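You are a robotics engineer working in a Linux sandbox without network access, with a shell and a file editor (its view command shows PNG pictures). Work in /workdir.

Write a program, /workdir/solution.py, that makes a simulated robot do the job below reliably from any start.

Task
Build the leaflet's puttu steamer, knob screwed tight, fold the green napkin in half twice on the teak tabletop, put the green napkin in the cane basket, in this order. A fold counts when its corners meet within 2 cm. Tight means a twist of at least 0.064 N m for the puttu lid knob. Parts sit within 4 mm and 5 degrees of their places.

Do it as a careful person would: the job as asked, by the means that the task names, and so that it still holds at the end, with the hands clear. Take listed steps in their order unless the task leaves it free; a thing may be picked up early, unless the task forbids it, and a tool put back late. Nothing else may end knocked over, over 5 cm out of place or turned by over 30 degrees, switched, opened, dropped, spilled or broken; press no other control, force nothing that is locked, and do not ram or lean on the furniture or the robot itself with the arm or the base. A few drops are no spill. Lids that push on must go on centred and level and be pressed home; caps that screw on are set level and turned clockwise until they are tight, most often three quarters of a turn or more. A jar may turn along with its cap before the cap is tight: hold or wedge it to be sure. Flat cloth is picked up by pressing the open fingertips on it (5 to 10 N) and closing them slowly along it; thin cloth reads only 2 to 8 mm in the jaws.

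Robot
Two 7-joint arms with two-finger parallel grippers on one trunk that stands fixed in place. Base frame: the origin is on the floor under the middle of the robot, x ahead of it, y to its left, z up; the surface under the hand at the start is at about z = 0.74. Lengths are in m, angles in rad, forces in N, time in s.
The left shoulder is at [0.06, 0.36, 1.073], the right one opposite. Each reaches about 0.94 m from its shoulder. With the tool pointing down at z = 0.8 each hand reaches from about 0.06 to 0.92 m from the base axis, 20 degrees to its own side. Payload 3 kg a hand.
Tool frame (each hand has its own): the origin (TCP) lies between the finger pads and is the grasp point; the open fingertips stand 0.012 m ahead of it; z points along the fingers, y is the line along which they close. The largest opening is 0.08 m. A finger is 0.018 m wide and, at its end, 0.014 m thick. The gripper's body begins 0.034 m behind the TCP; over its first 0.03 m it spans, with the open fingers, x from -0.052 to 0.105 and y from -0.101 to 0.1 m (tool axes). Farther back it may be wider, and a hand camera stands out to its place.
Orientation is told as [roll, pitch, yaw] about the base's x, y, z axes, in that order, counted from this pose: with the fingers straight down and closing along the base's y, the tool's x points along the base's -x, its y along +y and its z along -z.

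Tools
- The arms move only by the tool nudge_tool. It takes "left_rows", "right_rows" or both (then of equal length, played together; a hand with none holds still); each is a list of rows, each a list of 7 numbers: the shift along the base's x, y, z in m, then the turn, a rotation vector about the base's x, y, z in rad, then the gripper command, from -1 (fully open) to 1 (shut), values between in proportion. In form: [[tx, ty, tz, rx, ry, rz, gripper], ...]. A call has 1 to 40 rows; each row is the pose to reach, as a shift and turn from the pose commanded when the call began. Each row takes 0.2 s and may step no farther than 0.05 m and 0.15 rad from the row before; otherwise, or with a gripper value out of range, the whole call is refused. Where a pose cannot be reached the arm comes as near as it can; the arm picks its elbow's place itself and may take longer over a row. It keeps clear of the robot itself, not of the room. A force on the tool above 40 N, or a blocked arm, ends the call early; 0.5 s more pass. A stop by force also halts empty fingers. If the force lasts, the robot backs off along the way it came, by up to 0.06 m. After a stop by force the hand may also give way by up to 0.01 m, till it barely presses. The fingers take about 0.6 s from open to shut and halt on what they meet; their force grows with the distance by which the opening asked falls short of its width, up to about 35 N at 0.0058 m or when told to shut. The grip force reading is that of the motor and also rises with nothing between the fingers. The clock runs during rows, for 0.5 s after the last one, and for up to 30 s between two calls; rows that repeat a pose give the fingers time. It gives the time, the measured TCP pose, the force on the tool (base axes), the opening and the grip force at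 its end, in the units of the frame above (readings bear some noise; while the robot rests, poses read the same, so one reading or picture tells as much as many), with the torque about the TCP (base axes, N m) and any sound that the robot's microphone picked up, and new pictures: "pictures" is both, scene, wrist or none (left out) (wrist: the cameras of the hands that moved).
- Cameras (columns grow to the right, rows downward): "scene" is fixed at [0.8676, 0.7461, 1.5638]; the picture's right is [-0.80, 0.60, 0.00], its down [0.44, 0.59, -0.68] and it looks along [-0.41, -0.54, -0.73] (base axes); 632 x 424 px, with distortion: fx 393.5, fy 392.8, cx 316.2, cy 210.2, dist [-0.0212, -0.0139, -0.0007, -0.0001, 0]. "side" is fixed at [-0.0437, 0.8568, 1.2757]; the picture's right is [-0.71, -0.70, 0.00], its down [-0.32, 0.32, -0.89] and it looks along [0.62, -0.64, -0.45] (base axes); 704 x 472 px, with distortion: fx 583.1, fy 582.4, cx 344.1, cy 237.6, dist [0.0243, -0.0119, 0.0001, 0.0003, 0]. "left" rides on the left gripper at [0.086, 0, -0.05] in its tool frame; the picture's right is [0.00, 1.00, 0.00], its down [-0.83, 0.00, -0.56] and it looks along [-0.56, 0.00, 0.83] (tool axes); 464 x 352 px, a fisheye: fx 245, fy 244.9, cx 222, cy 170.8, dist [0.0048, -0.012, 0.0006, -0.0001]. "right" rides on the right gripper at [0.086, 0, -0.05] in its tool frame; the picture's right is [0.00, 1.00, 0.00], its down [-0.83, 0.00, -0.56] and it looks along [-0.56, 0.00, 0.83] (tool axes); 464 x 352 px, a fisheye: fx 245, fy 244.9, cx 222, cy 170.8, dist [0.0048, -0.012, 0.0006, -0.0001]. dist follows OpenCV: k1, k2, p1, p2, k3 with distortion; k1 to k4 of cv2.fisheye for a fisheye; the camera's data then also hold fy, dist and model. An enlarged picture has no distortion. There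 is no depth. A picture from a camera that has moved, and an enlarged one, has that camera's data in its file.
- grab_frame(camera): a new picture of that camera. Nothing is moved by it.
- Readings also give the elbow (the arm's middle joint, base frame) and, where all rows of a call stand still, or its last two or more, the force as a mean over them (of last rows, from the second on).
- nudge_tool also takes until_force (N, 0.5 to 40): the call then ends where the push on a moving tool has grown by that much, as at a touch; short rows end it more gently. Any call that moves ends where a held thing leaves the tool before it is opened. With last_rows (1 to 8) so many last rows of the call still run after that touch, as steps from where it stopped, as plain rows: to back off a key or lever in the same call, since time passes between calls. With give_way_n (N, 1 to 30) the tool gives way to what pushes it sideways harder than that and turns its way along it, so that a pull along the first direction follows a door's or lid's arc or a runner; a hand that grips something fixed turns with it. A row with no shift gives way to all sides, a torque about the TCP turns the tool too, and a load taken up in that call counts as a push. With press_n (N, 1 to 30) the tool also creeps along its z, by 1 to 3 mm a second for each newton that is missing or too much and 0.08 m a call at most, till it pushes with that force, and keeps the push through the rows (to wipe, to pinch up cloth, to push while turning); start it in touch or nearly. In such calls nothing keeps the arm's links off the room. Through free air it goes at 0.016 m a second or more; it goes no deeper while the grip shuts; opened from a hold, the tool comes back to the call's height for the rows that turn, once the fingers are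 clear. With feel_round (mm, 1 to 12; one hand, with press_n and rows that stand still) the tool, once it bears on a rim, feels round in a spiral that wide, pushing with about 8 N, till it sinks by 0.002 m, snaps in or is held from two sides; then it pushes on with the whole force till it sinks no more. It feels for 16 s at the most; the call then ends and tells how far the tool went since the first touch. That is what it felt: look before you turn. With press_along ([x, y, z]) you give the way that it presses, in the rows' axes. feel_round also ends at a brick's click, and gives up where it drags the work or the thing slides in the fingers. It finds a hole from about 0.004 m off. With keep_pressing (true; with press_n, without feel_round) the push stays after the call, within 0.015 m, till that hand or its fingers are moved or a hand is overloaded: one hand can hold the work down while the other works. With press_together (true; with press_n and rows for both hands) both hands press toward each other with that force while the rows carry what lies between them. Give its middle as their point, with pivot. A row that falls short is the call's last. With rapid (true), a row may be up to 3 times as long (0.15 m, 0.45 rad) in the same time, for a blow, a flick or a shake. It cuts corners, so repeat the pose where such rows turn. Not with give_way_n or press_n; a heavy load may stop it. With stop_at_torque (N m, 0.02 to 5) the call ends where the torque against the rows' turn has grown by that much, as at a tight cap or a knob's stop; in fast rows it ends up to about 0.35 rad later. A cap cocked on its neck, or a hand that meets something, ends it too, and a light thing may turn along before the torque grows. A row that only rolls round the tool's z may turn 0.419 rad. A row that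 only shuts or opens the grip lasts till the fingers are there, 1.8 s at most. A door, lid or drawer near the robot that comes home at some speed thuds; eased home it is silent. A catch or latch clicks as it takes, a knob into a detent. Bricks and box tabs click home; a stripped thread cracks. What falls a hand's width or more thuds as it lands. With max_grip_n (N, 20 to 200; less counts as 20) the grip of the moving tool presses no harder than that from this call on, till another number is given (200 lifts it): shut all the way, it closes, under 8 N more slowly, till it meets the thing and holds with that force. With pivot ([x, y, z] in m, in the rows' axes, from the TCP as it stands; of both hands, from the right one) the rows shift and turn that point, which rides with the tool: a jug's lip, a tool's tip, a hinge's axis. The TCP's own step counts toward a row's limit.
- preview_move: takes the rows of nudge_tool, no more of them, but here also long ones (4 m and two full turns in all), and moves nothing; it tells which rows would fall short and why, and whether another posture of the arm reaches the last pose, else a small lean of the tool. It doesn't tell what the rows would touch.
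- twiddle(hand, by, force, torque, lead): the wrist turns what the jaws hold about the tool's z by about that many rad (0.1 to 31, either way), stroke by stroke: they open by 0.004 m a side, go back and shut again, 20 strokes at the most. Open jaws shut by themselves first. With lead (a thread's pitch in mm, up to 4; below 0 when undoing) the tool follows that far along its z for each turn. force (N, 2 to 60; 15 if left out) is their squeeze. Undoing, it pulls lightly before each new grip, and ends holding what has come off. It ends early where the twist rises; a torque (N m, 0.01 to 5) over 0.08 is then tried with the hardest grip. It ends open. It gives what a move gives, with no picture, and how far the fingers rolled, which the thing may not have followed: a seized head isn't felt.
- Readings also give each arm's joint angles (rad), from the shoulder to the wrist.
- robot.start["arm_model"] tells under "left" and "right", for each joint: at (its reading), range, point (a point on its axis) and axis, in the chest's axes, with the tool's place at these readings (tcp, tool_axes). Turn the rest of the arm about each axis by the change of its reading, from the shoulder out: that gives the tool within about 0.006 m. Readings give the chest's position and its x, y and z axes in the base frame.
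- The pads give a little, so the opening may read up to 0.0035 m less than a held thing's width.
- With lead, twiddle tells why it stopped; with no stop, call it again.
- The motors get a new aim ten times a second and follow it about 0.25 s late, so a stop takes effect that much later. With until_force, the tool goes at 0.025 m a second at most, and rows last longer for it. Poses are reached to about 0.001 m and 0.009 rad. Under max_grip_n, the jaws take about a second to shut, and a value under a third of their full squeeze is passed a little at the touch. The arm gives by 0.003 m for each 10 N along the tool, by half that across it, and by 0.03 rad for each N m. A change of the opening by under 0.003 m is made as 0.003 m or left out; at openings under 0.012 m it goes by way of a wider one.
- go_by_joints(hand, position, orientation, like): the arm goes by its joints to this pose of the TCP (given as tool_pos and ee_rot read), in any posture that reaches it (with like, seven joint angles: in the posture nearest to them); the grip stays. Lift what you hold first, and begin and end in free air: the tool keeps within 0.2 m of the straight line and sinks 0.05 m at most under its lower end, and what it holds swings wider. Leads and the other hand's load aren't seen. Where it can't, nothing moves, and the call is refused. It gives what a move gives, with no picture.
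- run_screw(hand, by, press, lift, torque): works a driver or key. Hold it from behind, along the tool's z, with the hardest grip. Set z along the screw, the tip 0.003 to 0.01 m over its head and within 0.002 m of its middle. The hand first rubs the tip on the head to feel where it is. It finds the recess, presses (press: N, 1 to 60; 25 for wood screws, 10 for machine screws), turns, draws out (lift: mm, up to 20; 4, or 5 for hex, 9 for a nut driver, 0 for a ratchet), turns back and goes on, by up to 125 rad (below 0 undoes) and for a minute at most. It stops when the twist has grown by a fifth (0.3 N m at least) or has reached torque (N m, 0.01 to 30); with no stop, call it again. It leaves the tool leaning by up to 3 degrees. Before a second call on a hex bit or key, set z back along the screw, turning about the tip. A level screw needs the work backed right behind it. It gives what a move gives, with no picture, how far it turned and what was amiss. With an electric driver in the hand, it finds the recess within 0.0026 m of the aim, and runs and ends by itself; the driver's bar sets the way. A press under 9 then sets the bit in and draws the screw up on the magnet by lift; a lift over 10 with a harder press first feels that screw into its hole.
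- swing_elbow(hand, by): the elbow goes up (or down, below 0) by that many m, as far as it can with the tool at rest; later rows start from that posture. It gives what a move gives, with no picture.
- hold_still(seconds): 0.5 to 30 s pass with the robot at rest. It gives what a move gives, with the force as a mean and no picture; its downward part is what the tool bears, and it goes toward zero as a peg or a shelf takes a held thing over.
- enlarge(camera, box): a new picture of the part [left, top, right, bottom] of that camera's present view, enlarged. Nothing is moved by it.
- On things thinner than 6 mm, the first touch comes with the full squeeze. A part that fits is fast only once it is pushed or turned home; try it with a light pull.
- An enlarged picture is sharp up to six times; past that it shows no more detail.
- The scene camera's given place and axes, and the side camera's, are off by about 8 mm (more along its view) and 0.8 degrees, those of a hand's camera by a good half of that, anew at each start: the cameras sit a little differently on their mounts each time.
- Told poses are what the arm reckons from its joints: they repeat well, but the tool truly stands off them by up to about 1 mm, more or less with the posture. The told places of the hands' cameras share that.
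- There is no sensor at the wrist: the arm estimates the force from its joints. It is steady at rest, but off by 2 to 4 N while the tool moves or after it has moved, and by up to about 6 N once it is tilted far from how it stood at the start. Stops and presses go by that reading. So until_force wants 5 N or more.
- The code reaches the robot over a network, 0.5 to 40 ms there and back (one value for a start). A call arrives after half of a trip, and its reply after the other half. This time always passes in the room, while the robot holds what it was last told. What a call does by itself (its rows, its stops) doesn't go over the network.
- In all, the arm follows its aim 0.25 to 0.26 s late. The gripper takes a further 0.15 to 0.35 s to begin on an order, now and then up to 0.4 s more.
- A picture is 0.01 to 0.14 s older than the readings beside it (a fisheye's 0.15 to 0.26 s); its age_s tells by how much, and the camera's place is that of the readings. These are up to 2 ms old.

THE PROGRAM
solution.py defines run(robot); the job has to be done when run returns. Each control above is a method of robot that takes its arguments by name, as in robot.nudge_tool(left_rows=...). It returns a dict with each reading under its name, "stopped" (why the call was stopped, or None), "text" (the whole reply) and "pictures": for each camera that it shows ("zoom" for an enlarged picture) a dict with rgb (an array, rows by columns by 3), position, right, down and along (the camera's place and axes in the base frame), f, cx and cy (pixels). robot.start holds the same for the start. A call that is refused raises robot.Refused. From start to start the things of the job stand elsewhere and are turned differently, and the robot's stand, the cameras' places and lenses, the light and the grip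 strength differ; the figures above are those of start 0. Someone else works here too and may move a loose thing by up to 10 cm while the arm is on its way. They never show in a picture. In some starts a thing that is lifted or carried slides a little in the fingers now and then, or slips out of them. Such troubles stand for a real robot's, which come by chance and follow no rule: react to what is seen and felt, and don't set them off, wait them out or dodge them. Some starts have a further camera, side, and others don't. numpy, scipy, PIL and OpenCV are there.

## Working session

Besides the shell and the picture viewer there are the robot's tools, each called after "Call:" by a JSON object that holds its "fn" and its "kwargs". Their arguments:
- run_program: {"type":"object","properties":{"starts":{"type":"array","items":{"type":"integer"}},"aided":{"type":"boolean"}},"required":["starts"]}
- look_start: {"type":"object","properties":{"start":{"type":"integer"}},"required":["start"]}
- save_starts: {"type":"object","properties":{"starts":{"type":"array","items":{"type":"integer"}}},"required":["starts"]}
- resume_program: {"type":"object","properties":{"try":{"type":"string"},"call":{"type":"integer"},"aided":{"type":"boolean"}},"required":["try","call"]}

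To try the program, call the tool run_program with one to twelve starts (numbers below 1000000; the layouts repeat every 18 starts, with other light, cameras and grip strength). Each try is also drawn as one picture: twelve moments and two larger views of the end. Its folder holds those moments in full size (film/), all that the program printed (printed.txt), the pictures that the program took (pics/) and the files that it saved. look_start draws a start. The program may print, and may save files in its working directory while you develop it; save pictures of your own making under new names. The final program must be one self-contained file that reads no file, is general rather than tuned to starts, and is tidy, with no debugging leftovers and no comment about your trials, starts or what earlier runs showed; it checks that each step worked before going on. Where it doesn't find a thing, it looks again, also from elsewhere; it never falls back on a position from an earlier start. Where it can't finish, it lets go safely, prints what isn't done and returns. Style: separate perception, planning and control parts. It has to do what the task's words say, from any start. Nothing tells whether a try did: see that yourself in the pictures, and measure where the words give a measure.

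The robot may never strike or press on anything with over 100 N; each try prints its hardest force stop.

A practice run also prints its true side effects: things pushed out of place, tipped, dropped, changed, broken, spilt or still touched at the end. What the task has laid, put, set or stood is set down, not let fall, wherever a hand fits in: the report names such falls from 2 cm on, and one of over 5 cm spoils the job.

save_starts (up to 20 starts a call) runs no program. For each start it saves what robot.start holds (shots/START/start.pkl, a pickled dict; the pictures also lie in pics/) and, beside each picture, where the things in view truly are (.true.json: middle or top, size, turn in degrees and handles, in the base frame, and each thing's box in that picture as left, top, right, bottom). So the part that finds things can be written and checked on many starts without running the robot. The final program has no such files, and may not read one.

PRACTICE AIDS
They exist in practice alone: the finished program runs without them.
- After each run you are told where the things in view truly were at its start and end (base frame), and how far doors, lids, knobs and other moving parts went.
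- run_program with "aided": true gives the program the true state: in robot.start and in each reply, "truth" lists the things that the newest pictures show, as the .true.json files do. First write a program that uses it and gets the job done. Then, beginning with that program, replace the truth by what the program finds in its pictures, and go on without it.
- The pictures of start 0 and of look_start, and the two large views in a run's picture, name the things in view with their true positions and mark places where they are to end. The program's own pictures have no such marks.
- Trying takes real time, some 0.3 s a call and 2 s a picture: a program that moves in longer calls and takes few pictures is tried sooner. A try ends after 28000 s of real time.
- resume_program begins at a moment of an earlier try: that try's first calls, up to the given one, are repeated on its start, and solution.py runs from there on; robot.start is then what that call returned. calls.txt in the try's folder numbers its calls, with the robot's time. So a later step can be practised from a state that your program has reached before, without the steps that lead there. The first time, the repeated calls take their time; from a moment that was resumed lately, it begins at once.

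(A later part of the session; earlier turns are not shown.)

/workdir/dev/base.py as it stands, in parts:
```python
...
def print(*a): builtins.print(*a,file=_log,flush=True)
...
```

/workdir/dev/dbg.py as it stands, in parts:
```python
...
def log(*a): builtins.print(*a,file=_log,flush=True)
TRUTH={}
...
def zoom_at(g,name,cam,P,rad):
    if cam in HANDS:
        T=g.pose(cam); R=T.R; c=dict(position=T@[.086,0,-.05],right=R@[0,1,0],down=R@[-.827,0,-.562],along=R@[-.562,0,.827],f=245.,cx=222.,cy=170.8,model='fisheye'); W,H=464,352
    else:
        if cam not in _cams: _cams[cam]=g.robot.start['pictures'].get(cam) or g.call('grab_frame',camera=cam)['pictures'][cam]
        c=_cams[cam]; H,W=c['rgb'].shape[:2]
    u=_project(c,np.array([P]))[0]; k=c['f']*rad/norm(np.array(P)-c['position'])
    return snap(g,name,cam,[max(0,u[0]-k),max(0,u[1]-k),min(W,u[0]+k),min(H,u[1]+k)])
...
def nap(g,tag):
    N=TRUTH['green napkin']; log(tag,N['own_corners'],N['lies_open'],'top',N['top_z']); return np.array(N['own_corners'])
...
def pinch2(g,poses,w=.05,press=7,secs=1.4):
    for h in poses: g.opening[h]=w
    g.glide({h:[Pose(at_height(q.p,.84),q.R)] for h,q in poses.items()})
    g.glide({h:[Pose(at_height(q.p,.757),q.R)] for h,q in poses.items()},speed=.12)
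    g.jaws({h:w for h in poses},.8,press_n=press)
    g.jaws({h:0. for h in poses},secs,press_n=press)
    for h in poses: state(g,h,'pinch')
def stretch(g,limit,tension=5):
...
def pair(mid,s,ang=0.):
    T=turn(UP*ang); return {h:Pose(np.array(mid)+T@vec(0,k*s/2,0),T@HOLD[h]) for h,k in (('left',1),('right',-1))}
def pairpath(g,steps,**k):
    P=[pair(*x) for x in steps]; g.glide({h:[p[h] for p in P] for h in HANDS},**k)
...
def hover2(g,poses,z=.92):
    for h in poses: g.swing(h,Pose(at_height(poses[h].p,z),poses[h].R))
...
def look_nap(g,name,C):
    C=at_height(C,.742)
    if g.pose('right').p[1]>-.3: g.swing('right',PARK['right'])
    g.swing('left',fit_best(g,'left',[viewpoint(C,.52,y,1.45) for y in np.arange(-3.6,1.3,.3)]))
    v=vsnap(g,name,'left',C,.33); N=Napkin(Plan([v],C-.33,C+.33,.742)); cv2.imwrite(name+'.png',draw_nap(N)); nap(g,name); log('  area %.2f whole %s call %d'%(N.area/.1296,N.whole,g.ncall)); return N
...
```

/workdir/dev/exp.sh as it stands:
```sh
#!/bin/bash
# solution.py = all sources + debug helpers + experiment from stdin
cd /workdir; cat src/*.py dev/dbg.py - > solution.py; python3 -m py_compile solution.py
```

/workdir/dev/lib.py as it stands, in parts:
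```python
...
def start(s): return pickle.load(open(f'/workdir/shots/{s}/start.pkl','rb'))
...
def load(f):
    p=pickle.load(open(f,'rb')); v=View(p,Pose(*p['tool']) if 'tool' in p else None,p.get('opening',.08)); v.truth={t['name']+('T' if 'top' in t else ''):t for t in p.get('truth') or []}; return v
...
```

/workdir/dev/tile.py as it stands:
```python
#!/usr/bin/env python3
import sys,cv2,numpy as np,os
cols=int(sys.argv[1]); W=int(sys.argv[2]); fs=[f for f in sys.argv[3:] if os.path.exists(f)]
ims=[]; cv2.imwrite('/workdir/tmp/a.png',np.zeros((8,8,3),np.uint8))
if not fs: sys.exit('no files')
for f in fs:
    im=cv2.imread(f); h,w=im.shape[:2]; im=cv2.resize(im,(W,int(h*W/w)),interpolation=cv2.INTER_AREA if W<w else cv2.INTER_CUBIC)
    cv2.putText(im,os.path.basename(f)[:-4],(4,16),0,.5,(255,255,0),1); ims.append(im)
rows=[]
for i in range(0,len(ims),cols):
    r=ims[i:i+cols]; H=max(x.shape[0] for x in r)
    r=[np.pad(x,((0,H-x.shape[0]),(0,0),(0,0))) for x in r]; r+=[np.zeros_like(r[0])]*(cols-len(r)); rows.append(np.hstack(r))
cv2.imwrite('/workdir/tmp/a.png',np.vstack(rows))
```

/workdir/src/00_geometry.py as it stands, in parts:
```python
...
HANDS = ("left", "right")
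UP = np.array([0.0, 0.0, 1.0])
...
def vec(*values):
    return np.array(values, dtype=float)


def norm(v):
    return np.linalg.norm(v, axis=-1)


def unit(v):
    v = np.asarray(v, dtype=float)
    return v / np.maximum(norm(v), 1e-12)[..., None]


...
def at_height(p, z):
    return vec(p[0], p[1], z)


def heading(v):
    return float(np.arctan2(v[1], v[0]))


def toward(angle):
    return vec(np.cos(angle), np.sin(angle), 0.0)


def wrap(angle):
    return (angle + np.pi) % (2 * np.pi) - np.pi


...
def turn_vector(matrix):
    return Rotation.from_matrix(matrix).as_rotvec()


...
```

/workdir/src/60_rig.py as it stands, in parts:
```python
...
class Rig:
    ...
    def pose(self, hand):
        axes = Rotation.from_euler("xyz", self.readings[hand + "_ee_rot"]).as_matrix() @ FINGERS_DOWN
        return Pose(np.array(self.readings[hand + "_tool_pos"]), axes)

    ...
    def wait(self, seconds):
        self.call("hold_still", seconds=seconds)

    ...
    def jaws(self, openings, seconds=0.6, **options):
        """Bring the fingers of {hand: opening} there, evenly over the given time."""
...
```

View /workdir/tmp/a.png

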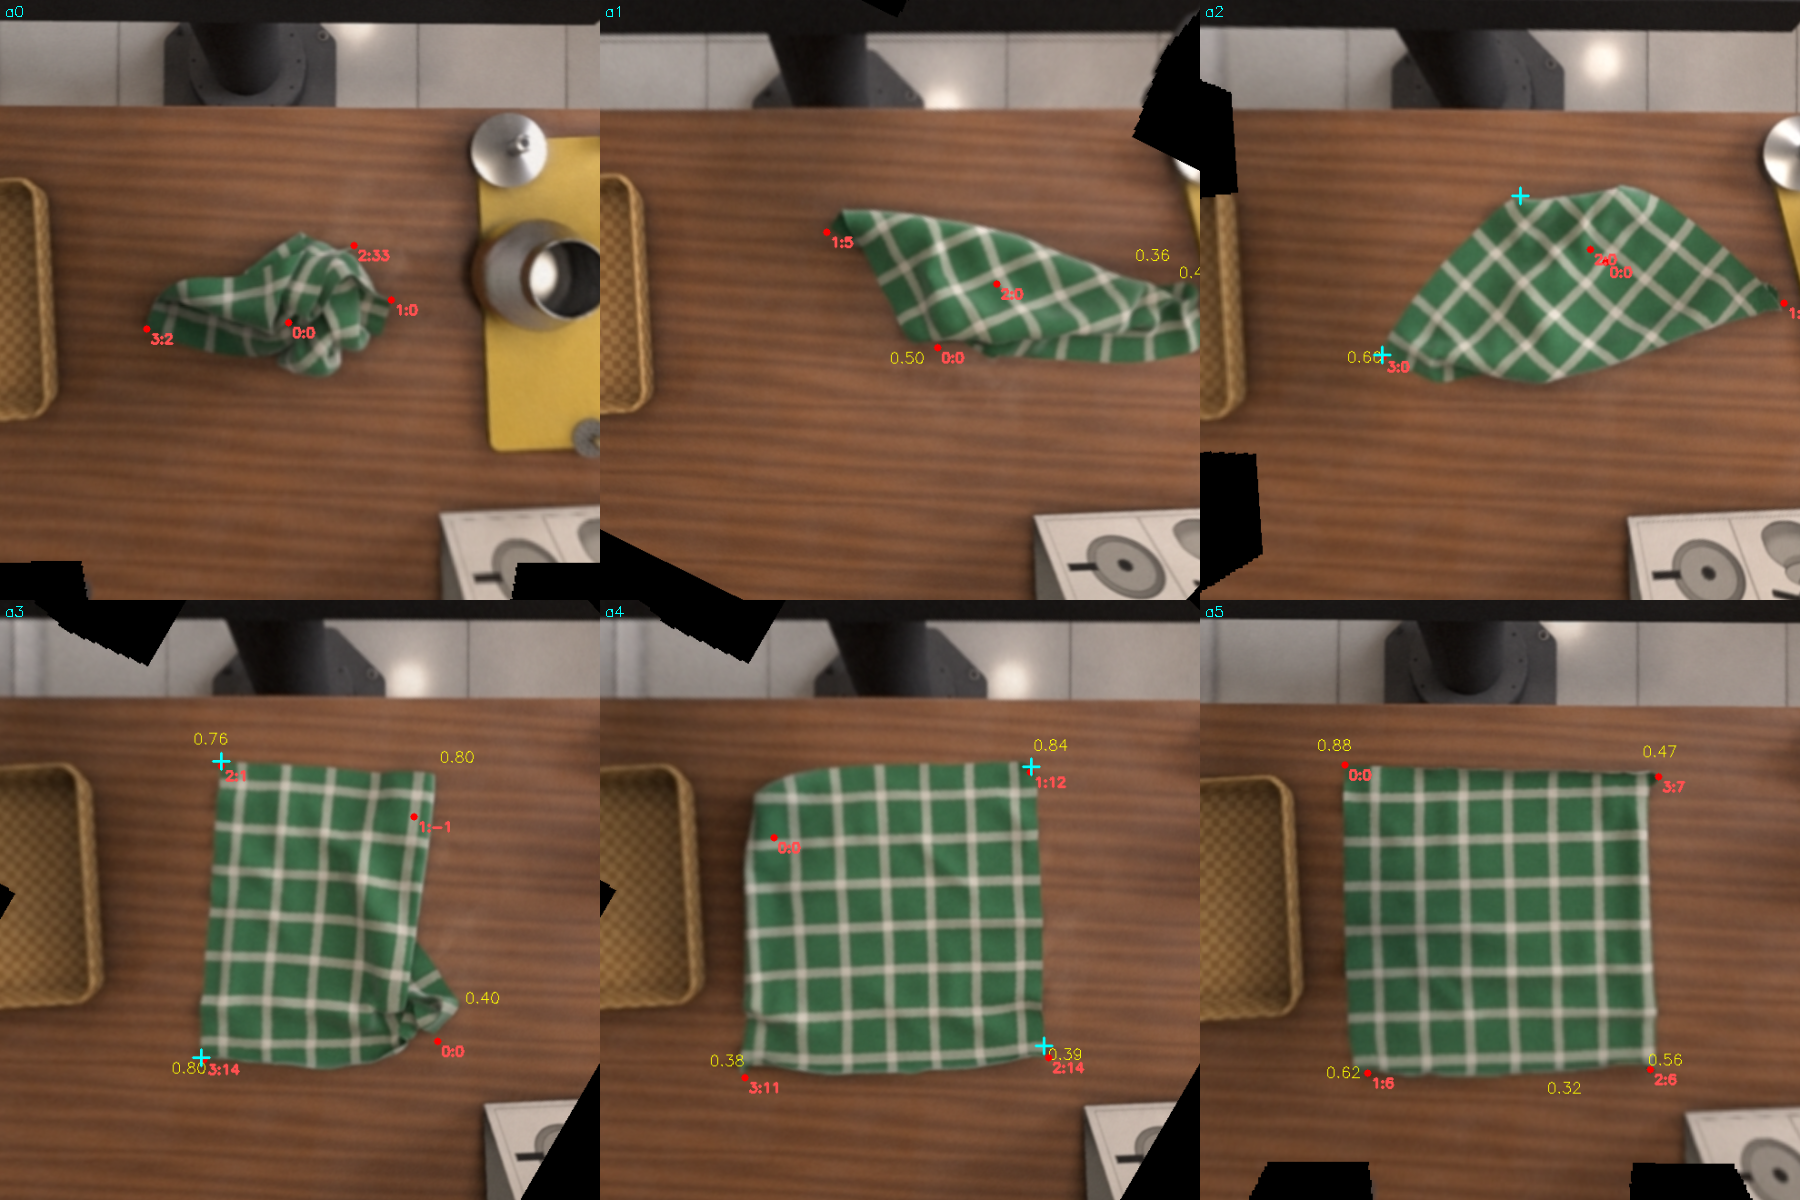

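```bash
cd /workdir
cat > tmp/e.py <<'E'
def cd(tag):
    c=np.array(TRUTH['green napkin']['own_corners']); log(tag,'dist',{f'{i}{j}':round(1000*norm(c[i]-c[j])) for i,j in itertools.combinations(range(4),2)})
    return c
def midfold(g,a,b,M,ang2,tag):
    ang=heading(a-b)-np.pi/2; mid=at_height((a+b)/2,.76); s=norm(a-b)
    P=pair(mid,s,ang); hover2(g,P); pinch2(g,P)
    pairpath(g,[(mid+UP*.1,s,ang),(mid+UP*.19,s,ang)],speed=.1); g.wait(1)
    zoom_at(g,tag+'h','scene',mid+UP*.1,.25); nap(g,'hang'); cd('hang')
    d=toward(ang2); S=at_height(M,.95)-d*.2
    pairpath(g,[((mid+UP*.19)*(1-t)+t*S,s,ang+(ang2-ang)*t) for t in (.25,.5,.75,1)],speed=.12); g.wait(.6)
    pairpath(g,[(at_height(M+d*x,z),s,ang2) for x,z in [(-.19,.92),(-.14,.89),(-.05,.80),(-.02,.765),(0,.759)]],speed=.1)
    zoom_at(g,tag+'l','scene',M,.25); nap(g,'laid'); cd('laid')
    g.jaws({h:.03 for h in HANDS},.6); pairpath(g,[(at_height(M+d*.04,.762),s,ang2),(at_height(M+d*.05,.9),s,ang2)],speed=.08)
@guarded
def run(g):
    X0=TRUTH['teak tabletopT']['top'][0]-.39; log(X0,TRUTH['cane basketT'])
    a,b=vec(.545,.228,0),vec(.537,-.073,0)
    midfold(g,a,b,vec(.56,.08,0),0,'b0'); N=look_nap(g,'b1',[.48,.08]); c=cd('fold1')
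    r=(c[0]+c[1])/2; l=(c[2]+c[3])/2; m=(r+l)/2; n=np.cross(unit(l-r),UP)
    midfold(g,m+n*.018,m+n*.158,vec(.56,.08,0),0,'b1'); N=look_nap(g,'b2',[.48,.08]); c=cd('fold2')
E
dev/exp.sh < tmp/e.py
```

```text
(no output)
```

Call:
{"fn": "resume_program", "kwargs": {"try": "022_start16", "call": 87, "aided": true}}

```text
start 16: the program ran to its end; ended at 255 s after 22 calls; force stops 0; side effects: none; picture: runs/023_start16/film.png
truly, at the start (base frame, m): puttu pot middle [0.469, 0.363, 0.799], turned 178.0 degrees; steam nozzle middle [0.337, 0.349, 0.772], turned -133.0 degrees; sieve disc middle [0.649, 0.443, 0.764], turned 110.0 degrees; puttu cup lid middle [0.576, 0.571, 0.77], turned 149.0 degrees; puttu cup middle [0.404, 0.566, 0.781], turned -74.0 degrees; puttu lid knob middle [0.32, 0.468, 0.759], turned -145.0 degrees; green napkin middle [0.502, 0.124, 0.765], its own corners [[0.527, 0.111, 0.741], [0.502, 0.224, 0.741], [0.442, 0.183, 0.774], [0.534, -0.045, 0.743]], 21% lying open; teak tabletop top [0.685, 0.103, 0.74], turned -90.0 degrees; cane basket top [0.502, -0.266, 0.745], turned -87.0 degrees; yellow prep board middle [0.489, 0.456, 0.745], turned -87.0 degrees; puttu steamer leaflet middle [0.822, 0.495, 0.873], turned -87.0 degrees; cane basket middle [0.502, -0.266, 0.757], turned -87.0 degrees
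truly, at the end (base frame, m): puttu pot middle [0.439, 0.555, 0.799], turned -162.0 degrees; steam nozzle middle [0.337, 0.463, 0.772], turned -121.0 degrees; sieve disc middle [0.623, 0.619, 0.764], turned 123.0 degrees; puttu cup lid middle [0.525, 0.729, 0.77], turned 162.0 degrees; puttu cup middle [0.365, 0.722, 0.794], turned -46.0 degrees; puttu lid knob middle [0.296, 0.575, 0.759], turned -132.0 degrees; green napkin middle [0.484, 0.083, 0.743], its own corners [[0.398, -0.099, 0.741], [0.417, -0.067, 0.741], [0.432, 0.241, 0.741], [0.404, 0.248, 0.749]], 49% lying open; teak tabletop top [0.685, 0.103, 0.74], turned -90.0 degrees; cane basket top [0.502, -0.266, 0.745], turned -87.0 degrees; cane basket middle [0.502, -0.266, 0.757], turned -87.0 degrees
```

```bash
cd /workdir && cut -c1-300 runs/023_start16/log.txt; ls runs/023_start16; dev/tile.py 3 560 runs/023_start16/b*.png
```

```text
0.29500000000000004 {'name': 'cane basket', 'top': [0.502, -0.266, 0.745], 'size': [0.23, 0.23], 'yaw': -87.0}
pinch left #6 t 228.6 real 510 p [0.5464 0.2283 0.7539] rot [0.004, -0.002, -1.599] F [-0.3 -1.4  5.1] T [0.12, -0.01, 0.08] w 0.0025 gf 32.6 q [ 0.246  0.52   0.014  2.337 -0.021  0.281 -1.318]
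pinch right #6 t 228.6 real 510 p [ 0.5383 -0.0719  0.7536] rot [-0.003, -0.003, 1.547] F [-1.4 -0.6  7.6] T [-0.02, -0.03, -0.1] w 0.0021 gf 31.3 q [ 0.538  0.609  0.003  2.145 -0.003  0.382 -1.002]
hang [[0.519, -0.1, 0.775], [0.545, -0.073, 0.779], [0.554, 0.243, 0.791], [0.534, 0.247, 0.78]] 0.09 top 0.95
hang dist {'01': 38, '02': 345, '03': 347, '12': 316, '13': 320, '23': 23}
laid [[0.399, -0.099, 0.741], [0.417, -0.067, 0.741], [0.432, 0.241, 0.741], [0.405, 0.247, 0.75]] 0.47 top 0.762
laid dist {'01': 37, '02': 342, '03': 346, '12': 308, '13': 314, '23': 29}
b1 [[0.398, -0.099, 0.741], [0.417, -0.067, 0.741], [0.432, 0.241, 0.741], [0.404, 0.248, 0.749]] 0.49 top 0.757
  area 0.46 whole True call 20
fold1 dist {'01': 37, '02': 342, '03': 347, '12': 308, '13': 315, '23': 30}
Traceback (most recent call last):
  File "solution.py", line 483, in call
    reply = getattr(self.robot, control)(**arguments)
Refused: it found no way there; nothing moved

The above exception was the direct cause of the following exception:

Traceback (most recent call last):
  File "solution.py", line 619, in run
    try: f(g)
         ~^^^
  File "solution.py", line 719, in run
    midfold(g,m+n*.018,m+n*.158,vec(.56,.08,0),0,'b1'); N=look_nap(g,'b2',[.48,.08]); c=cd('fold2')
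    ~~~~~~~^^^^^^^^^^^^^^^^^^^^^^^^^^^^^^^^^^^^^^^^^^^
  File "solution.py", line 705, in midfold
    P=pair(mid,s,ang); hover2(g,P); pinch2(g,P)
                       ~~~~~~^^^^^
  File "solution.py", line 671, in hover2
    for h in poses: g.swing(h,Pose(at_height(poses[h].p,z),poses[h].R))
                    ~~~~~~~^^^^^^^^^^^^^^^^^^^^^^^^^^^^^^^^^^^^^^^^^^^^
  File "solution.py", line 555, in swing
    self.call("go_by_joints", hand=hand, position=pose.p.tolist(), orientation=angles.tolist(), like=joints.tolist())
    ~~~~~~~~~^^^^^^^^^^^^^^^^^^^^^^^^^^^^^^^^^^^^^^^^^^^^^^^^^^^^^^^^^^^^^^^^^^^^^^^^^^^^^^^^^^^^^^^^^^^^^^^^^^^^^^^^
  File "solution.py", line 576, in call
    r=_call(s,control,**k); _note(r); s.ncall=getattr(s,'ncall',0)+1
  File "solution.py", line 485, in call
    raise StepFailed(f"{control} was refused: {refusal}") from refusal
<run_path>.StepFailed: go_by_joints was refused: it found no way there; nothing moved

end real 584
b0h.pkl
b0h.png
b0l.pkl
b0l.png
b1.pkl
b1.png
calls.txt
film
film.png
log.txt
pics
printed.txt
solution.py
```

View /workdir/tmp/a.png

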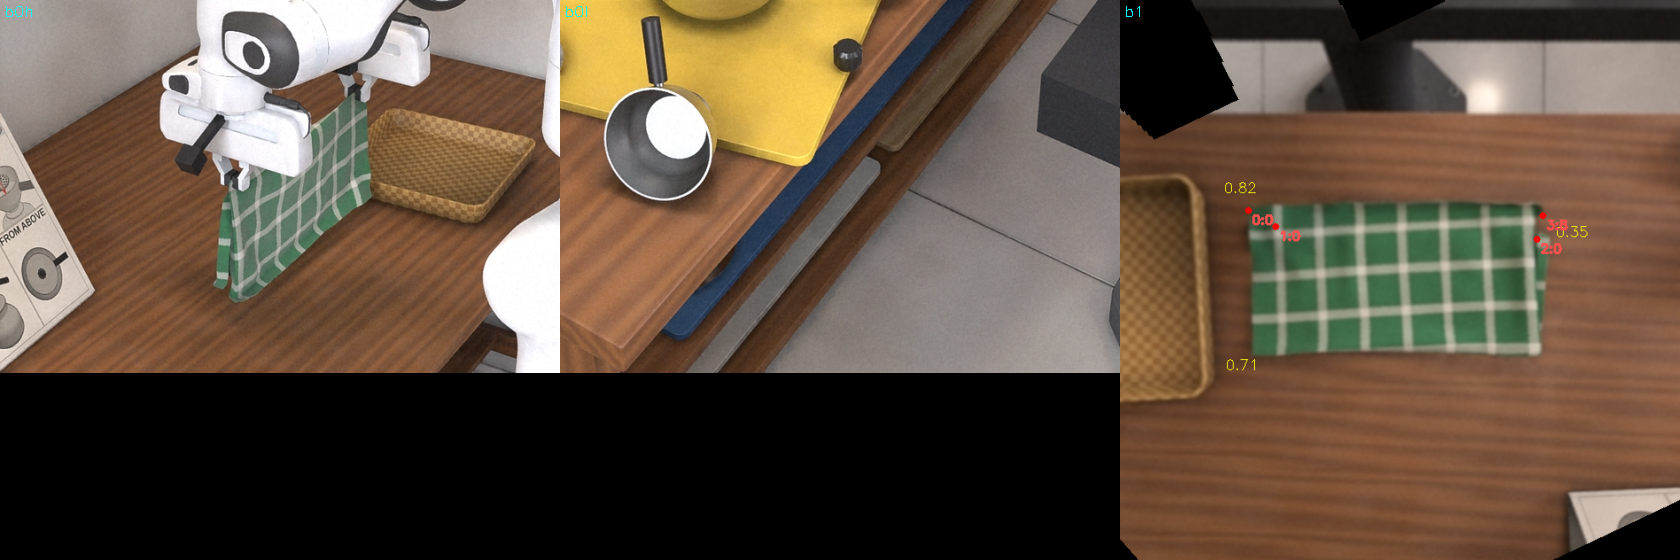

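```bash
cd /workdir
cat > tmp/e.py <<'E'
def cd(tag):
    c=np.array(TRUTH['green napkin']['own_corners']); log(tag,'dist',{f'{i}{j}':round(1000*norm(c[i]-c[j])) for i,j in itertools.combinations(range(4),2)})
    return c
def approach(g,mid,s,ang):
    hover2(g,pair(mid,.36,np.clip(ang,-.6,.6)),.98); pairpath(g,[(at_height(mid,.95),max(s,.3),ang),(at_height(mid,.9),s,ang)])
def midfold(g,a,b,M,ang2,tag,w=.05,floor=0.):
    ang=heading(a-b)-np.pi/2; ang=wrap(ang); mid=at_height((a+b)/2,.76); s=norm(a-b)
    approach(g,mid,s,ang); pinch2(g,pair(mid,s,ang),w)
    pairpath(g,[(mid+UP*.1,s,ang),(mid+UP*.19,s,ang)],speed=.1); g.wait(1)
    zoom_at(g,tag+'h','scene',mid+UP*.1,.2); nap(g,'hang'); cd('hang')
    d=toward(ang2); S=at_height(M,.95+floor)-d*.2
    pairpath(g,[((mid+UP*.19)*(1-t)+t*S,s,ang+(ang2-ang)*t) for t in (.25,.5,.75,1)],speed=.12); g.wait(.6)
    pairpath(g,[(at_height(M+d*x,z+floor),s,ang2) for x,z in [(-.19,.92),(-.14,.89),(-.05,.80),(-.02,.765),(0,.759)]],speed=.1)
    zoom_at(g,tag+'l','scene',at_height(M,.75)-d*.08,.2); nap(g,'laid'); cd('laid')
    g.jaws({h:.03 for h in HANDS},.6); pairpath(g,[(at_height(M+d*.03,.762+floor),s,ang2),(at_height(M+d*.03,.9),s,ang2),(at_height(M+d*.03,.98),.36,ang2)],speed=.1)
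@guarded
def run(g):
    a,b=vec(.545,.228,0),vec(.537,-.073,0)
    midfold(g,a,b,vec(.56,.08,0),0,'b0'); c=cd('fold1')
    m=vec(.398,.075,0); n=vec(1,0,0)
    midfold(g,m+n*.018,m+n*.152,vec(.56,.08,0),0,'b1'); N=look_nap(g,'b2',[.48,.08]); c=cd('fold2')
    x=N.outline[:,0].max()-.022; y0,y1=np.percentile(N.outline[:,1],[5,95])
    B=np.array(TRUTH['cane basketT']['top'])
    midfold(g,vec(x,y1-.017,0),vec(x,y0+.017,0),vec(B[0]+.07,B[1],0),0,'b2',floor=.006); N=look_nap(g,'b3',B+[0,.1,0]); c=cd('basket')
E
dev/exp.sh < tmp/e.py
```

```text
(no output)
```

Call:
{"fn": "resume_program", "kwargs": {"try": "022_start16", "call": 87, "aided": true}}

```text
start 16: the program ran to its end; ended at 255 s after 20 calls; force stops 0; side effects: none; picture: runs/024_start16/film.png
truly, at the start (base frame, m): puttu pot middle [0.469, 0.363, 0.799], turned 178.0 degrees; steam nozzle middle [0.337, 0.349, 0.772], turned -133.0 degrees; sieve disc middle [0.649, 0.443, 0.764], turned 110.0 degrees; puttu cup lid middle [0.576, 0.571, 0.77], turned 149.0 degrees; puttu cup middle [0.404, 0.566, 0.781], turned -74.0 degrees; puttu lid knob middle [0.32, 0.468, 0.759], turned -145.0 degrees; green napkin middle [0.502, 0.124, 0.765], its own corners [[0.527, 0.111, 0.741], [0.502, 0.224, 0.741], [0.442, 0.183, 0.774], [0.534, -0.045, 0.743]], 21% lying open; teak tabletop top [0.685, 0.103, 0.74], turned -90.0 degrees; cane basket top [0.502, -0.266, 0.745], turned -87.0 degrees; yellow prep board middle [0.489, 0.456, 0.745], turned -87.0 degrees; puttu steamer leaflet middle [0.822, 0.495, 0.873], turned -87.0 degrees; cane basket middle [0.502, -0.266, 0.757], turned -87.0 degrees
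truly, at the end (base frame, m): puttu pot middle [0.439, 0.555, 0.799], turned -162.0 degrees; steam nozzle middle [0.337, 0.463, 0.772], turned -121.0 degrees; sieve disc middle [0.623, 0.619, 0.764], turned 123.0 degrees; puttu cup lid middle [0.525, 0.729, 0.77], turned 162.0 degrees; puttu cup middle [0.365, 0.722, 0.794], turned -46.0 degrees; puttu lid knob middle [0.296, 0.575, 0.759], turned -132.0 degrees; green napkin middle [0.486, 0.084, 0.743], its own corners [[0.398, -0.098, 0.741], [0.416, -0.065, 0.741], [0.44, 0.244, 0.741], [0.408, 0.25, 0.748]], 49% lying open; teak tabletop top [0.685, 0.103, 0.74], turned -90.0 degrees; cane basket top [0.502, -0.266, 0.745], turned -87.0 degrees; cane basket middle [0.502, -0.266, 0.757], turned -87.0 degrees
```

```bash
cd /workdir && cut -c1-400 runs/024_start16/log.txt | grep -v "^  File\|^    \|Traceback"; tail -8 runs/024_start16/calls.txt | cut -c1-200; python3 - <<'E'
import pickle
s=pickle.load(open('shots/16/start.pkl','rb'))
print(s['arm_model']['left'])
print([k for k in s])
E
```

```text
  #7 t=229.9 nudge_tool stopped in row 6 (left hand): the held thing left the tool; the commanded pose is now the measured one
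pinch left #7 t 229.9 real 23 p [0.5458 0.2268 0.7542] rot [0.002, -0.005, -1.59] F [-1.7  0.9 -0.8] T [-0.05, -0.1, -0.05] w 0.0061 gf 0.3 q [ 0.232  0.518  0.028  2.339 -0.033  0.281 -1.302]
pinch right #7 t 229.9 real 23 p [ 0.5372 -0.0718  0.754 ] rot [-0.003, 0.0, 1.548] F [-1.4  1.1 -0.6] T [-0.11, -0.15, -0.09] w 0.0068 gf 0.0 q [ 0.508  0.607  0.03   2.15  -0.049  0.382 -0.969]
hang [[0.514, -0.1, 0.776], [0.542, -0.074, 0.78], [0.557, 0.243, 0.791], [0.535, 0.248, 0.78]] 0.1 top 0.952
hang dist {'01': 38, '02': 346, '03': 349, '12': 318, '13': 322, '23': 25}
laid [[0.398, -0.098, 0.742], [0.417, -0.065, 0.741], [0.443, 0.246, 0.741], [0.407, 0.25, 0.749]] 0.47 top 0.761
laid dist {'01': 38, '02': 347, '03': 348, '12': 312, '13': 315, '23': 37}
fold1 dist {'01': 38, '02': 345, '03': 348, '12': 310, '13': 315, '23': 33}
  #20 t=255.4 nudge_tool left hand out of reach, approached as far as the arm can: row 11 (row 11: the arm would meet the other arm; short by 0.023 m and 0.0 rad) | right hand out of reach, approached as far as the arm can: row 11 (row 11: the arm would meet the other arm; short by 0.012 m and 0.0 rad) | stopped in row 11 (left hand): the arm was blocked (arm near the other arm); the commanded pos
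<run_path>.StepFailed: a hand did not get to its place (stopped in row 11 (left hand): the arm was blocked (arm near the other arm); the commanded pose is now the measured one)

end real 100
100 237.5 s hold_still
101 241.3 s nudge_tool
102 241.3 s enlarge
103 244.1 s nudge_tool
104 247.4 s nudge_tool
105 249.3 s go_by_joints
106 250.8 s go_by_joints
107 255.4 s nudge_tool
{'at': [-0.27768, -0.26023, 0.04311, 2.32251, 0.01257, 1.07931, -0.24173], 'range': [[-2.86234, 2.86234], [-1.72788, 1.72788], [-2.86234, 2.86234], [0.10472, 3.03687], [-2.86234, 2.86234], [-0.57596, 3.12414], [-3.64774, 2.07694]], 'point': [[0.06, 0.36, 0.0], [0.06, 0.36, 0.0], [-0.0182, 0.3377, 0.3054], [0.0594, 0.3561, 0.3266], [0.4261, 0.4456, 0.218], [0.4261, 0.4456, 0.218], [0.5115, 0.4667, 0.111]], 'axis': [[0.0, 0.0, -1.0], [-0.2742, 0.9617, 0.0], [0.2475, 0.0706, -0.9663], [-0.2339, 0.9722, 0.0111], [-0.8559, -0.2113, 0.472], [-0.2397, 0.9709, 0.0], [0.0001, 0.0, 1.0]], 'slides': [False, False, False, False, False, False, False], 'tcp': [0.5115, 0.4667, 0.011], 'tool_axes': [[-1.0, -0.0003, 0.0001], [-0.0003, 1.0, 0.0], [-0.0001, 0.0, -1.0]]}
['stopped', 'text', 'time', 'left_tool_pos', 'left_ee_rot', 'left_wrist_force', 'left_wrist_torque', 'left_grip_width', 'left_grasp_force', 'left_joint angles', 'left_elbow', 'right_tool_pos', 'right_ee_rot', 'right_wrist_force', 'right_wrist_torque', 'right_grip_width', 'right_grasp_force', 'right_joint angles', 'right_elbow', 'chest position', 'chest axes', 'pictures', 'arm_model']
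```

View /workdir/runs/024_start16/film.png

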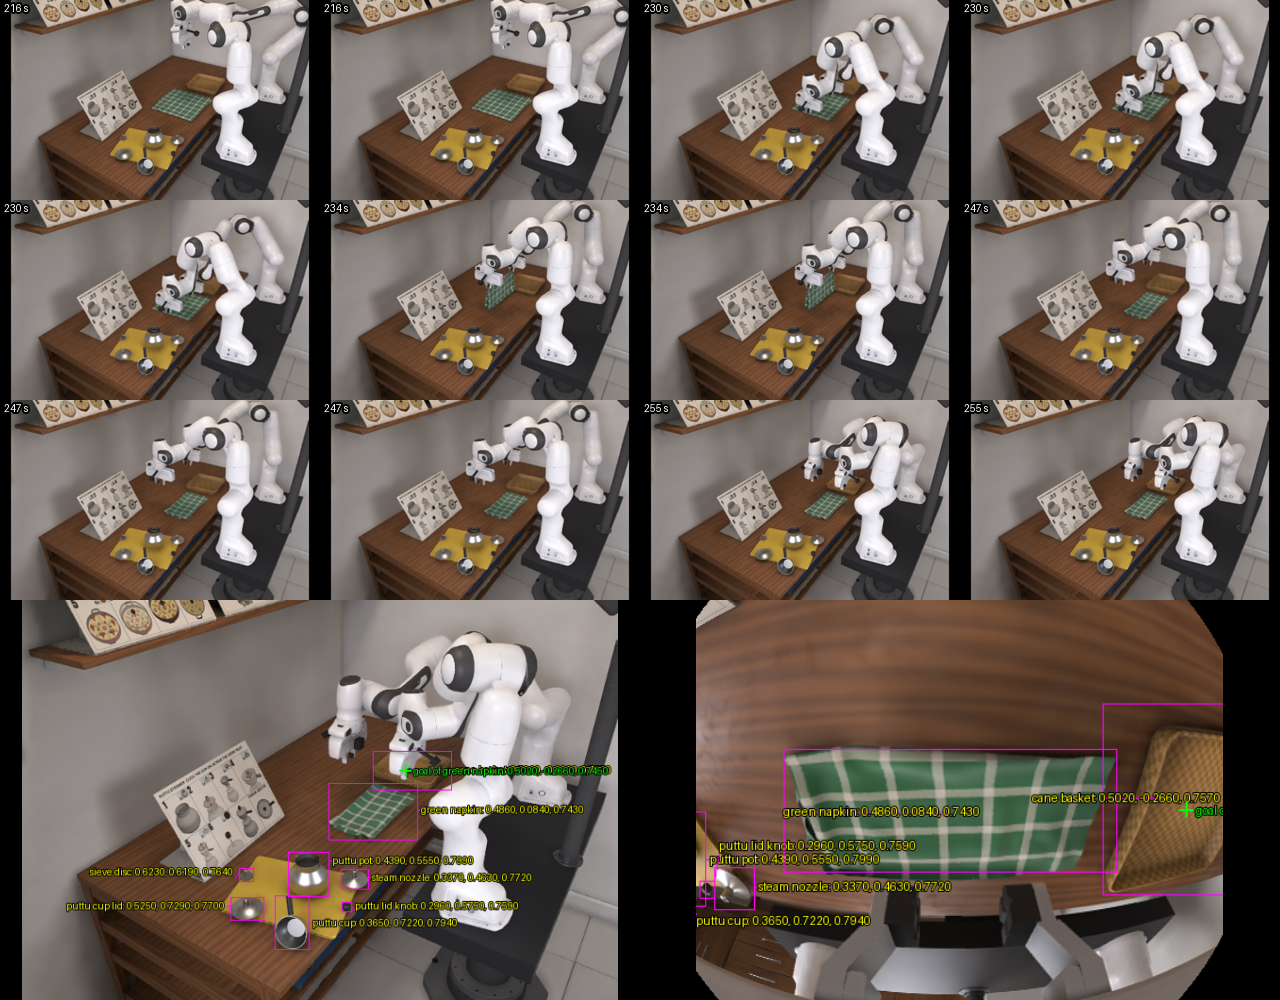

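```bash
cd /workdir
python3 - <<'E'
s=open('dev/dbg.py').read()
s=s.replace("""    g.jaws({h:0. for h in poses},secs,press_n=press)
""","""    if g.jaws({h:0. for h in poses},secs,press_n=press)['stopped']: g.jaws({h:0. for h in poses},.6,press_n=press)
""")
s+='''def cd(tag):
    c=np.array(TRUTH['green napkin']['own_corners']); log(tag,'dist',{f'{i}{j}':round(1000*norm(c[i]-c[j])) for i,j in itertools.combinations(range(4),2)})
    return c
'''
open('dev/dbg.py','w').write(s)
E
cat > tmp/e.py <<'E'
def approach(g,mid,s,ang):
    hover2(g,pair(mid,.36,np.clip(ang,-.6,.6)),.98); pairpath(g,[(at_height(mid,.95),max(s,.3),ang),(at_height(mid,.9),s,ang)])
def midfold(g,a,b,M,ang2,tag,w=.05,floor=0.,back=.2):
    ang=heading(a-b)-np.pi/2; ang=wrap(ang); mid=at_height((a+b)/2,.76); s=norm(a-b)
    approach(g,mid,s,ang); pinch2(g,pair(mid,s,ang),w)
    pairpath(g,[(mid+UP*.1,s,ang),(mid+UP*.19,s,ang)],speed=.1); g.wait(1)
    zoom_at(g,tag+'h','scene',mid+UP*.1,.2); nap(g,'hang'); cd('hang')
    d=toward(ang2); S=at_height(M,.95+floor*6)-d*back
    pairpath(g,[((mid+UP*.19)*(1-t)+t*S,s,ang+(ang2-ang)*t) for t in (.25,.5,.75,1)],speed=.12); g.wait(.6)
    pairpath(g,[(at_height(M+d*x,z+floor),s,ang2) for x,z in [(-.19,.92),(-.14,.89),(-.05,.80),(-.02,.765),(0,.759)]],speed=.1)
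    zoom_at(g,tag+'l','scene',at_height(M,.75)-d*.08,.2); nap(g,'laid'); cd('laid')
    g.jaws({h:.03 for h in HANDS},.6); pairpath(g,[(at_height(M+d*.02*(floor==0),.762+floor),s,ang2),(at_height(M+d*.02,.9),s,ang2),(at_height(M+d*.03,.98),.36,ang2)],speed=.1)
def rect(N):
    c,(w,h),a=cv2.minAreaRect((N.outline[:,:2]*1000).astype(np.float32)); u=toward(np.radians(a))
    if w<h: u=np.cross(UP,u); w,h=h,w
    u*=np.sign(u[0]); log('rect',c,w,h,u); return vec(*c,0)/1000,u,w/1000,h/1000
def survey(g):
    out=[]
    hover2(g,pair(vec(.5,.08,.9),.4,0),.98)
    for x,y in ((.35,.08),(.5,.08),(.62,.08),(.5,-.25)):
      for ang in (-1.57,-1.2,-.8,-.5,-.25,0,.25,.5,.8,1.2,1.57):
        Ps=[pair(vec(x,y,.95),.4,ang/2)]+[pair(vec(x,y,.9),s,ang) for s in np.arange(.38,.08,-.02)]
        rows={h+'_rows':[np.r_[P[h].p-g.pose(h).p,turn_vector(P[h].R@g.pose(h).R.T),0].tolist() for P in Ps] for h in HANDS}
        try: out.append((x,y,ang,g.robot.preview_move(**rows)['text']))
        except g.robot.Refused as e: out.append((x,y,ang,str(e)))
    pickle.dump(out,open('prev.pkl','wb'))
@guarded
def run(g):
    a,b=vec(.545,.228,0),vec(.537,-.073,0)
    midfold(g,a,b,vec(.52,0,0),-1.25,'b0'); N=look_nap(g,'b1',[.48,.08]); c=cd('fold1')
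    m,u,w,h=rect(N); m=(c[0]+c[1]+c[2]+c[3])/4+0*m; n=np.cross(UP,u)
    midfold(g,m-n*.018,m-n*.152,vec(.56,.08,0),0,'b1'); N=look_nap(g,'b2',[.48,.08]); c=cd('fold2')
    x=N.outline[:,0].max()-.022; y0,y1=np.percentile(N.outline[:,1],[5,95])
    B=np.array(TRUTH['cane basketT']['top'])
    midfold(g,vec(x,y1-.017,0),vec(x,y0+.017,0),vec(B[0]+.075,B[1],0),0,'b2',floor=.006); N=look_nap(g,'b3',B+[0,.1,0]); c=cd('basket')
    survey(g)
E
dev/exp.sh < tmp/e.py
```

```text
(no output)
```

Call:
{"fn": "resume_program", "kwargs": {"try": "022_start16", "call": 87, "aided": true}}

```text
start 16: the program ran to its end; ended at 354 s after 110 calls; force stops 0; side effects: none; picture: runs/025_start16/film.png
truly, at the start (base frame, m): puttu pot middle [0.469, 0.363, 0.799], turned 178.0 degrees; steam nozzle middle [0.337, 0.349, 0.772], turned -133.0 degrees; sieve disc middle [0.649, 0.443, 0.764], turned 110.0 degrees; puttu cup lid middle [0.576, 0.571, 0.77], turned 149.0 degrees; puttu cup middle [0.404, 0.566, 0.781], turned -74.0 degrees; puttu lid knob middle [0.32, 0.468, 0.759], turned -145.0 degrees; green napkin middle [0.502, 0.124, 0.765], its own corners [[0.527, 0.111, 0.741], [0.502, 0.224, 0.741], [0.442, 0.183, 0.774], [0.534, -0.045, 0.743]], 21% lying open; teak tabletop top [0.685, 0.103, 0.74], turned -90.0 degrees; cane basket top [0.502, -0.266, 0.745], turned -87.0 degrees; yellow prep board middle [0.489, 0.456, 0.745], turned -87.0 degrees; puttu steamer leaflet middle [0.822, 0.495, 0.873], turned -87.0 degrees; cane basket middle [0.502, -0.266, 0.757], turned -87.0 degrees
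truly, at the end (base frame, m): puttu pot middle [0.439, 0.555, 0.799], turned -162.0 degrees; steam nozzle middle [0.337, 0.463, 0.772], turned -121.0 degrees; sieve disc middle [0.623, 0.619, 0.764], turned 123.0 degrees; puttu cup lid middle [0.525, 0.729, 0.77], turned 162.0 degrees; puttu cup middle [0.365, 0.722, 0.794], turned -46.0 degrees; puttu lid knob middle [0.296, 0.575, 0.759], turned -132.0 degrees; green napkin middle [0.523, -0.267, 0.752], its own corners [[0.435, -0.176, 0.746], [0.458, -0.2, 0.749], [0.442, -0.219, 0.747], [0.463, -0.188, 0.75]], 25% lying open; teak tabletop top [0.685, 0.103, 0.74], turned -90.0 degrees; cane basket top [0.502, -0.266, 0.745], turned -87.0 degrees; cane basket middle [0.502, -0.266, 0.757], turned -87.0 degrees; yellow prep board middle [0.464, 0.599, 0.745], turned -75.0 degrees; puttu steamer leaflet middle [0.822, 0.495, 0.873], turned -87.0 degrees
```

```bash
cd /workdir && cut -c1-300 runs/025_start16/log.txt | grep -v "^  File\|^    \|Traceback"; dev/tile.py 3 500 runs/025_start16/b*.png
```

```text
pinch left #7 t 231.3 real 24 p [0.5467 0.2276 0.754 ] rot [0.007, -0.002, -1.595] F [-1.5  0.2  6.7] T [0.02, 0.01, -0.01] w 0.0025 gf 33.9 q [ 0.222  0.522  0.033  2.337 -0.058  0.276 -1.288]
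pinch right #7 t 231.3 real 24 p [ 0.5378 -0.0726  0.7539] rot [-0.007, -0.003, 1.544] F [-1.7  1.9  7. ] T [-0.3, -0.01, -0.1] w 0.0021 gf 23.8 q [ 0.497  0.607  0.038  2.15  -0.058  0.377 -0.962]
hang [[0.518, -0.1, 0.776], [0.545, -0.073, 0.781], [0.556, 0.243, 0.792], [0.535, 0.247, 0.78]] 0.09 top 0.951
hang dist {'01': 39, '02': 345, '03': 347, '12': 316, '13': 320, '23': 25}
laid [[0.299, 0.096, 0.741], [0.336, 0.086, 0.741], [0.633, 0.171, 0.741], [0.632, 0.2, 0.75]] 0.48 top 0.761
laid dist {'01': 38, '02': 342, '03': 349, '12': 309, '13': 317, '23': 30}
b1 [[0.299, 0.097, 0.741], [0.336, 0.086, 0.741], [0.633, 0.171, 0.741], [0.632, 0.201, 0.749]] 0.49 top 0.757
  area 0.46 whole True call 21
fold1 dist {'01': 39, '02': 342, '03': 349, '12': 309, '13': 318, '23': 31}
rect (489.05560302734375, 71.32762908935547) 354.0860900878906 182.68551635742188 [0.9407 0.3393 0.    ]
pinch left #28 t 274.6 real 150 p [0.482  0.1209 0.7544] rot [0.005, 0.0, -1.224] F [-0.7 -1.3  6.9] T [0.01, 0.07, -0.04] w 0.0025 gf 34.1 q [ 0.283  0.503  0.176  2.391 -0.342  0.265 -0.456]
pinch right #28 t 274.6 real 150 p [ 0.5275 -0.0027  0.7541] rot [-0.003, -0.004, 1.916] F [-1.8  0.1  6.5] T [0.17, -0.09, -0.03] w 0.0089 gf 9.7 q [ 0.604  0.663  0.044  2.033 -0.056  0.443 -1.229]
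hang [[0.421, 0.128, 0.786], [0.467, 0.142, 0.807], [0.488, 0.128, 0.777], [0.488, 0.159, 0.793]] 0.09 top 0.955
hang dist {'01': 52, '02': 68, '03': 74, '12': 39, '13': 30, '23': 35}
laid [[0.402, 0.187, 0.741], [0.432, 0.168, 0.741], [0.415, 0.154, 0.748], [0.449, 0.186, 0.741]] 0.24 top 0.767
laid dist {'01': 36, '02': 36, '03': 47, '12': 23, '13': 25, '23': 47}
b2 [[0.403, 0.188, 0.741], [0.433, 0.167, 0.741], [0.417, 0.155, 0.747], [0.451, 0.187, 0.741]] 0.25 top 0.765
  area 0.24 whole True call 43
fold2 dist {'01': 37, '02': 36, '03': 48, '12': 21, '13': 27, '23': 47}
pinch left #50 t 321.2 real 292 p [0.5637 0.1715 0.7543] rot [-0.002, -0.002, -1.565] F [-0.4 -0.5  6.3] T [0.01, 0.16, 0.03] w 0.0029 gf 25.0 q [ 0.056  0.599  0.257  2.203 -0.384  0.382 -0.937]
pinch right #50 t 321.2 real 292 p [0.5642 0.0265 0.7555] rot [-0.002, -0.009, 1.567] F [0.3 1.6 7.2] T [0.13, 0.05, -0.1] w 0.0089 gf 10.3 q [ 0.618  0.754  0.035  1.843 -0.035  0.541 -0.895]
hang [[0.542, 0.2, 0.802], [0.556, 0.179, 0.823], [0.556, 0.169, 0.79], [0.569, 0.191, 0.815]] 0.07 top 0.965
hang dist {'01': 33, '02': 36, '03': 31, '12': 34, '13': 19, '23': 36}
laid [[0.437, -0.174, 0.752], [0.461, -0.199, 0.753], [0.444, -0.217, 0.751], [0.465, -0.186, 0.753]] 0.23 top 0.78
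laid dist {'01': 35, '02': 44, '03': 30, '12': 25, '13': 14, '23': 37}
b3 [[0.435, -0.176, 0.746], [0.458, -0.2, 0.749], [0.442, -0.219, 0.747], [0.463, -0.188, 0.75]] 0.25 top 0.774
  area 0.25 whole True call 64
basket dist {'01': 33, '02': 44, '03': 31, '12': 25, '13': 13, '23': 38}
end real 435
```

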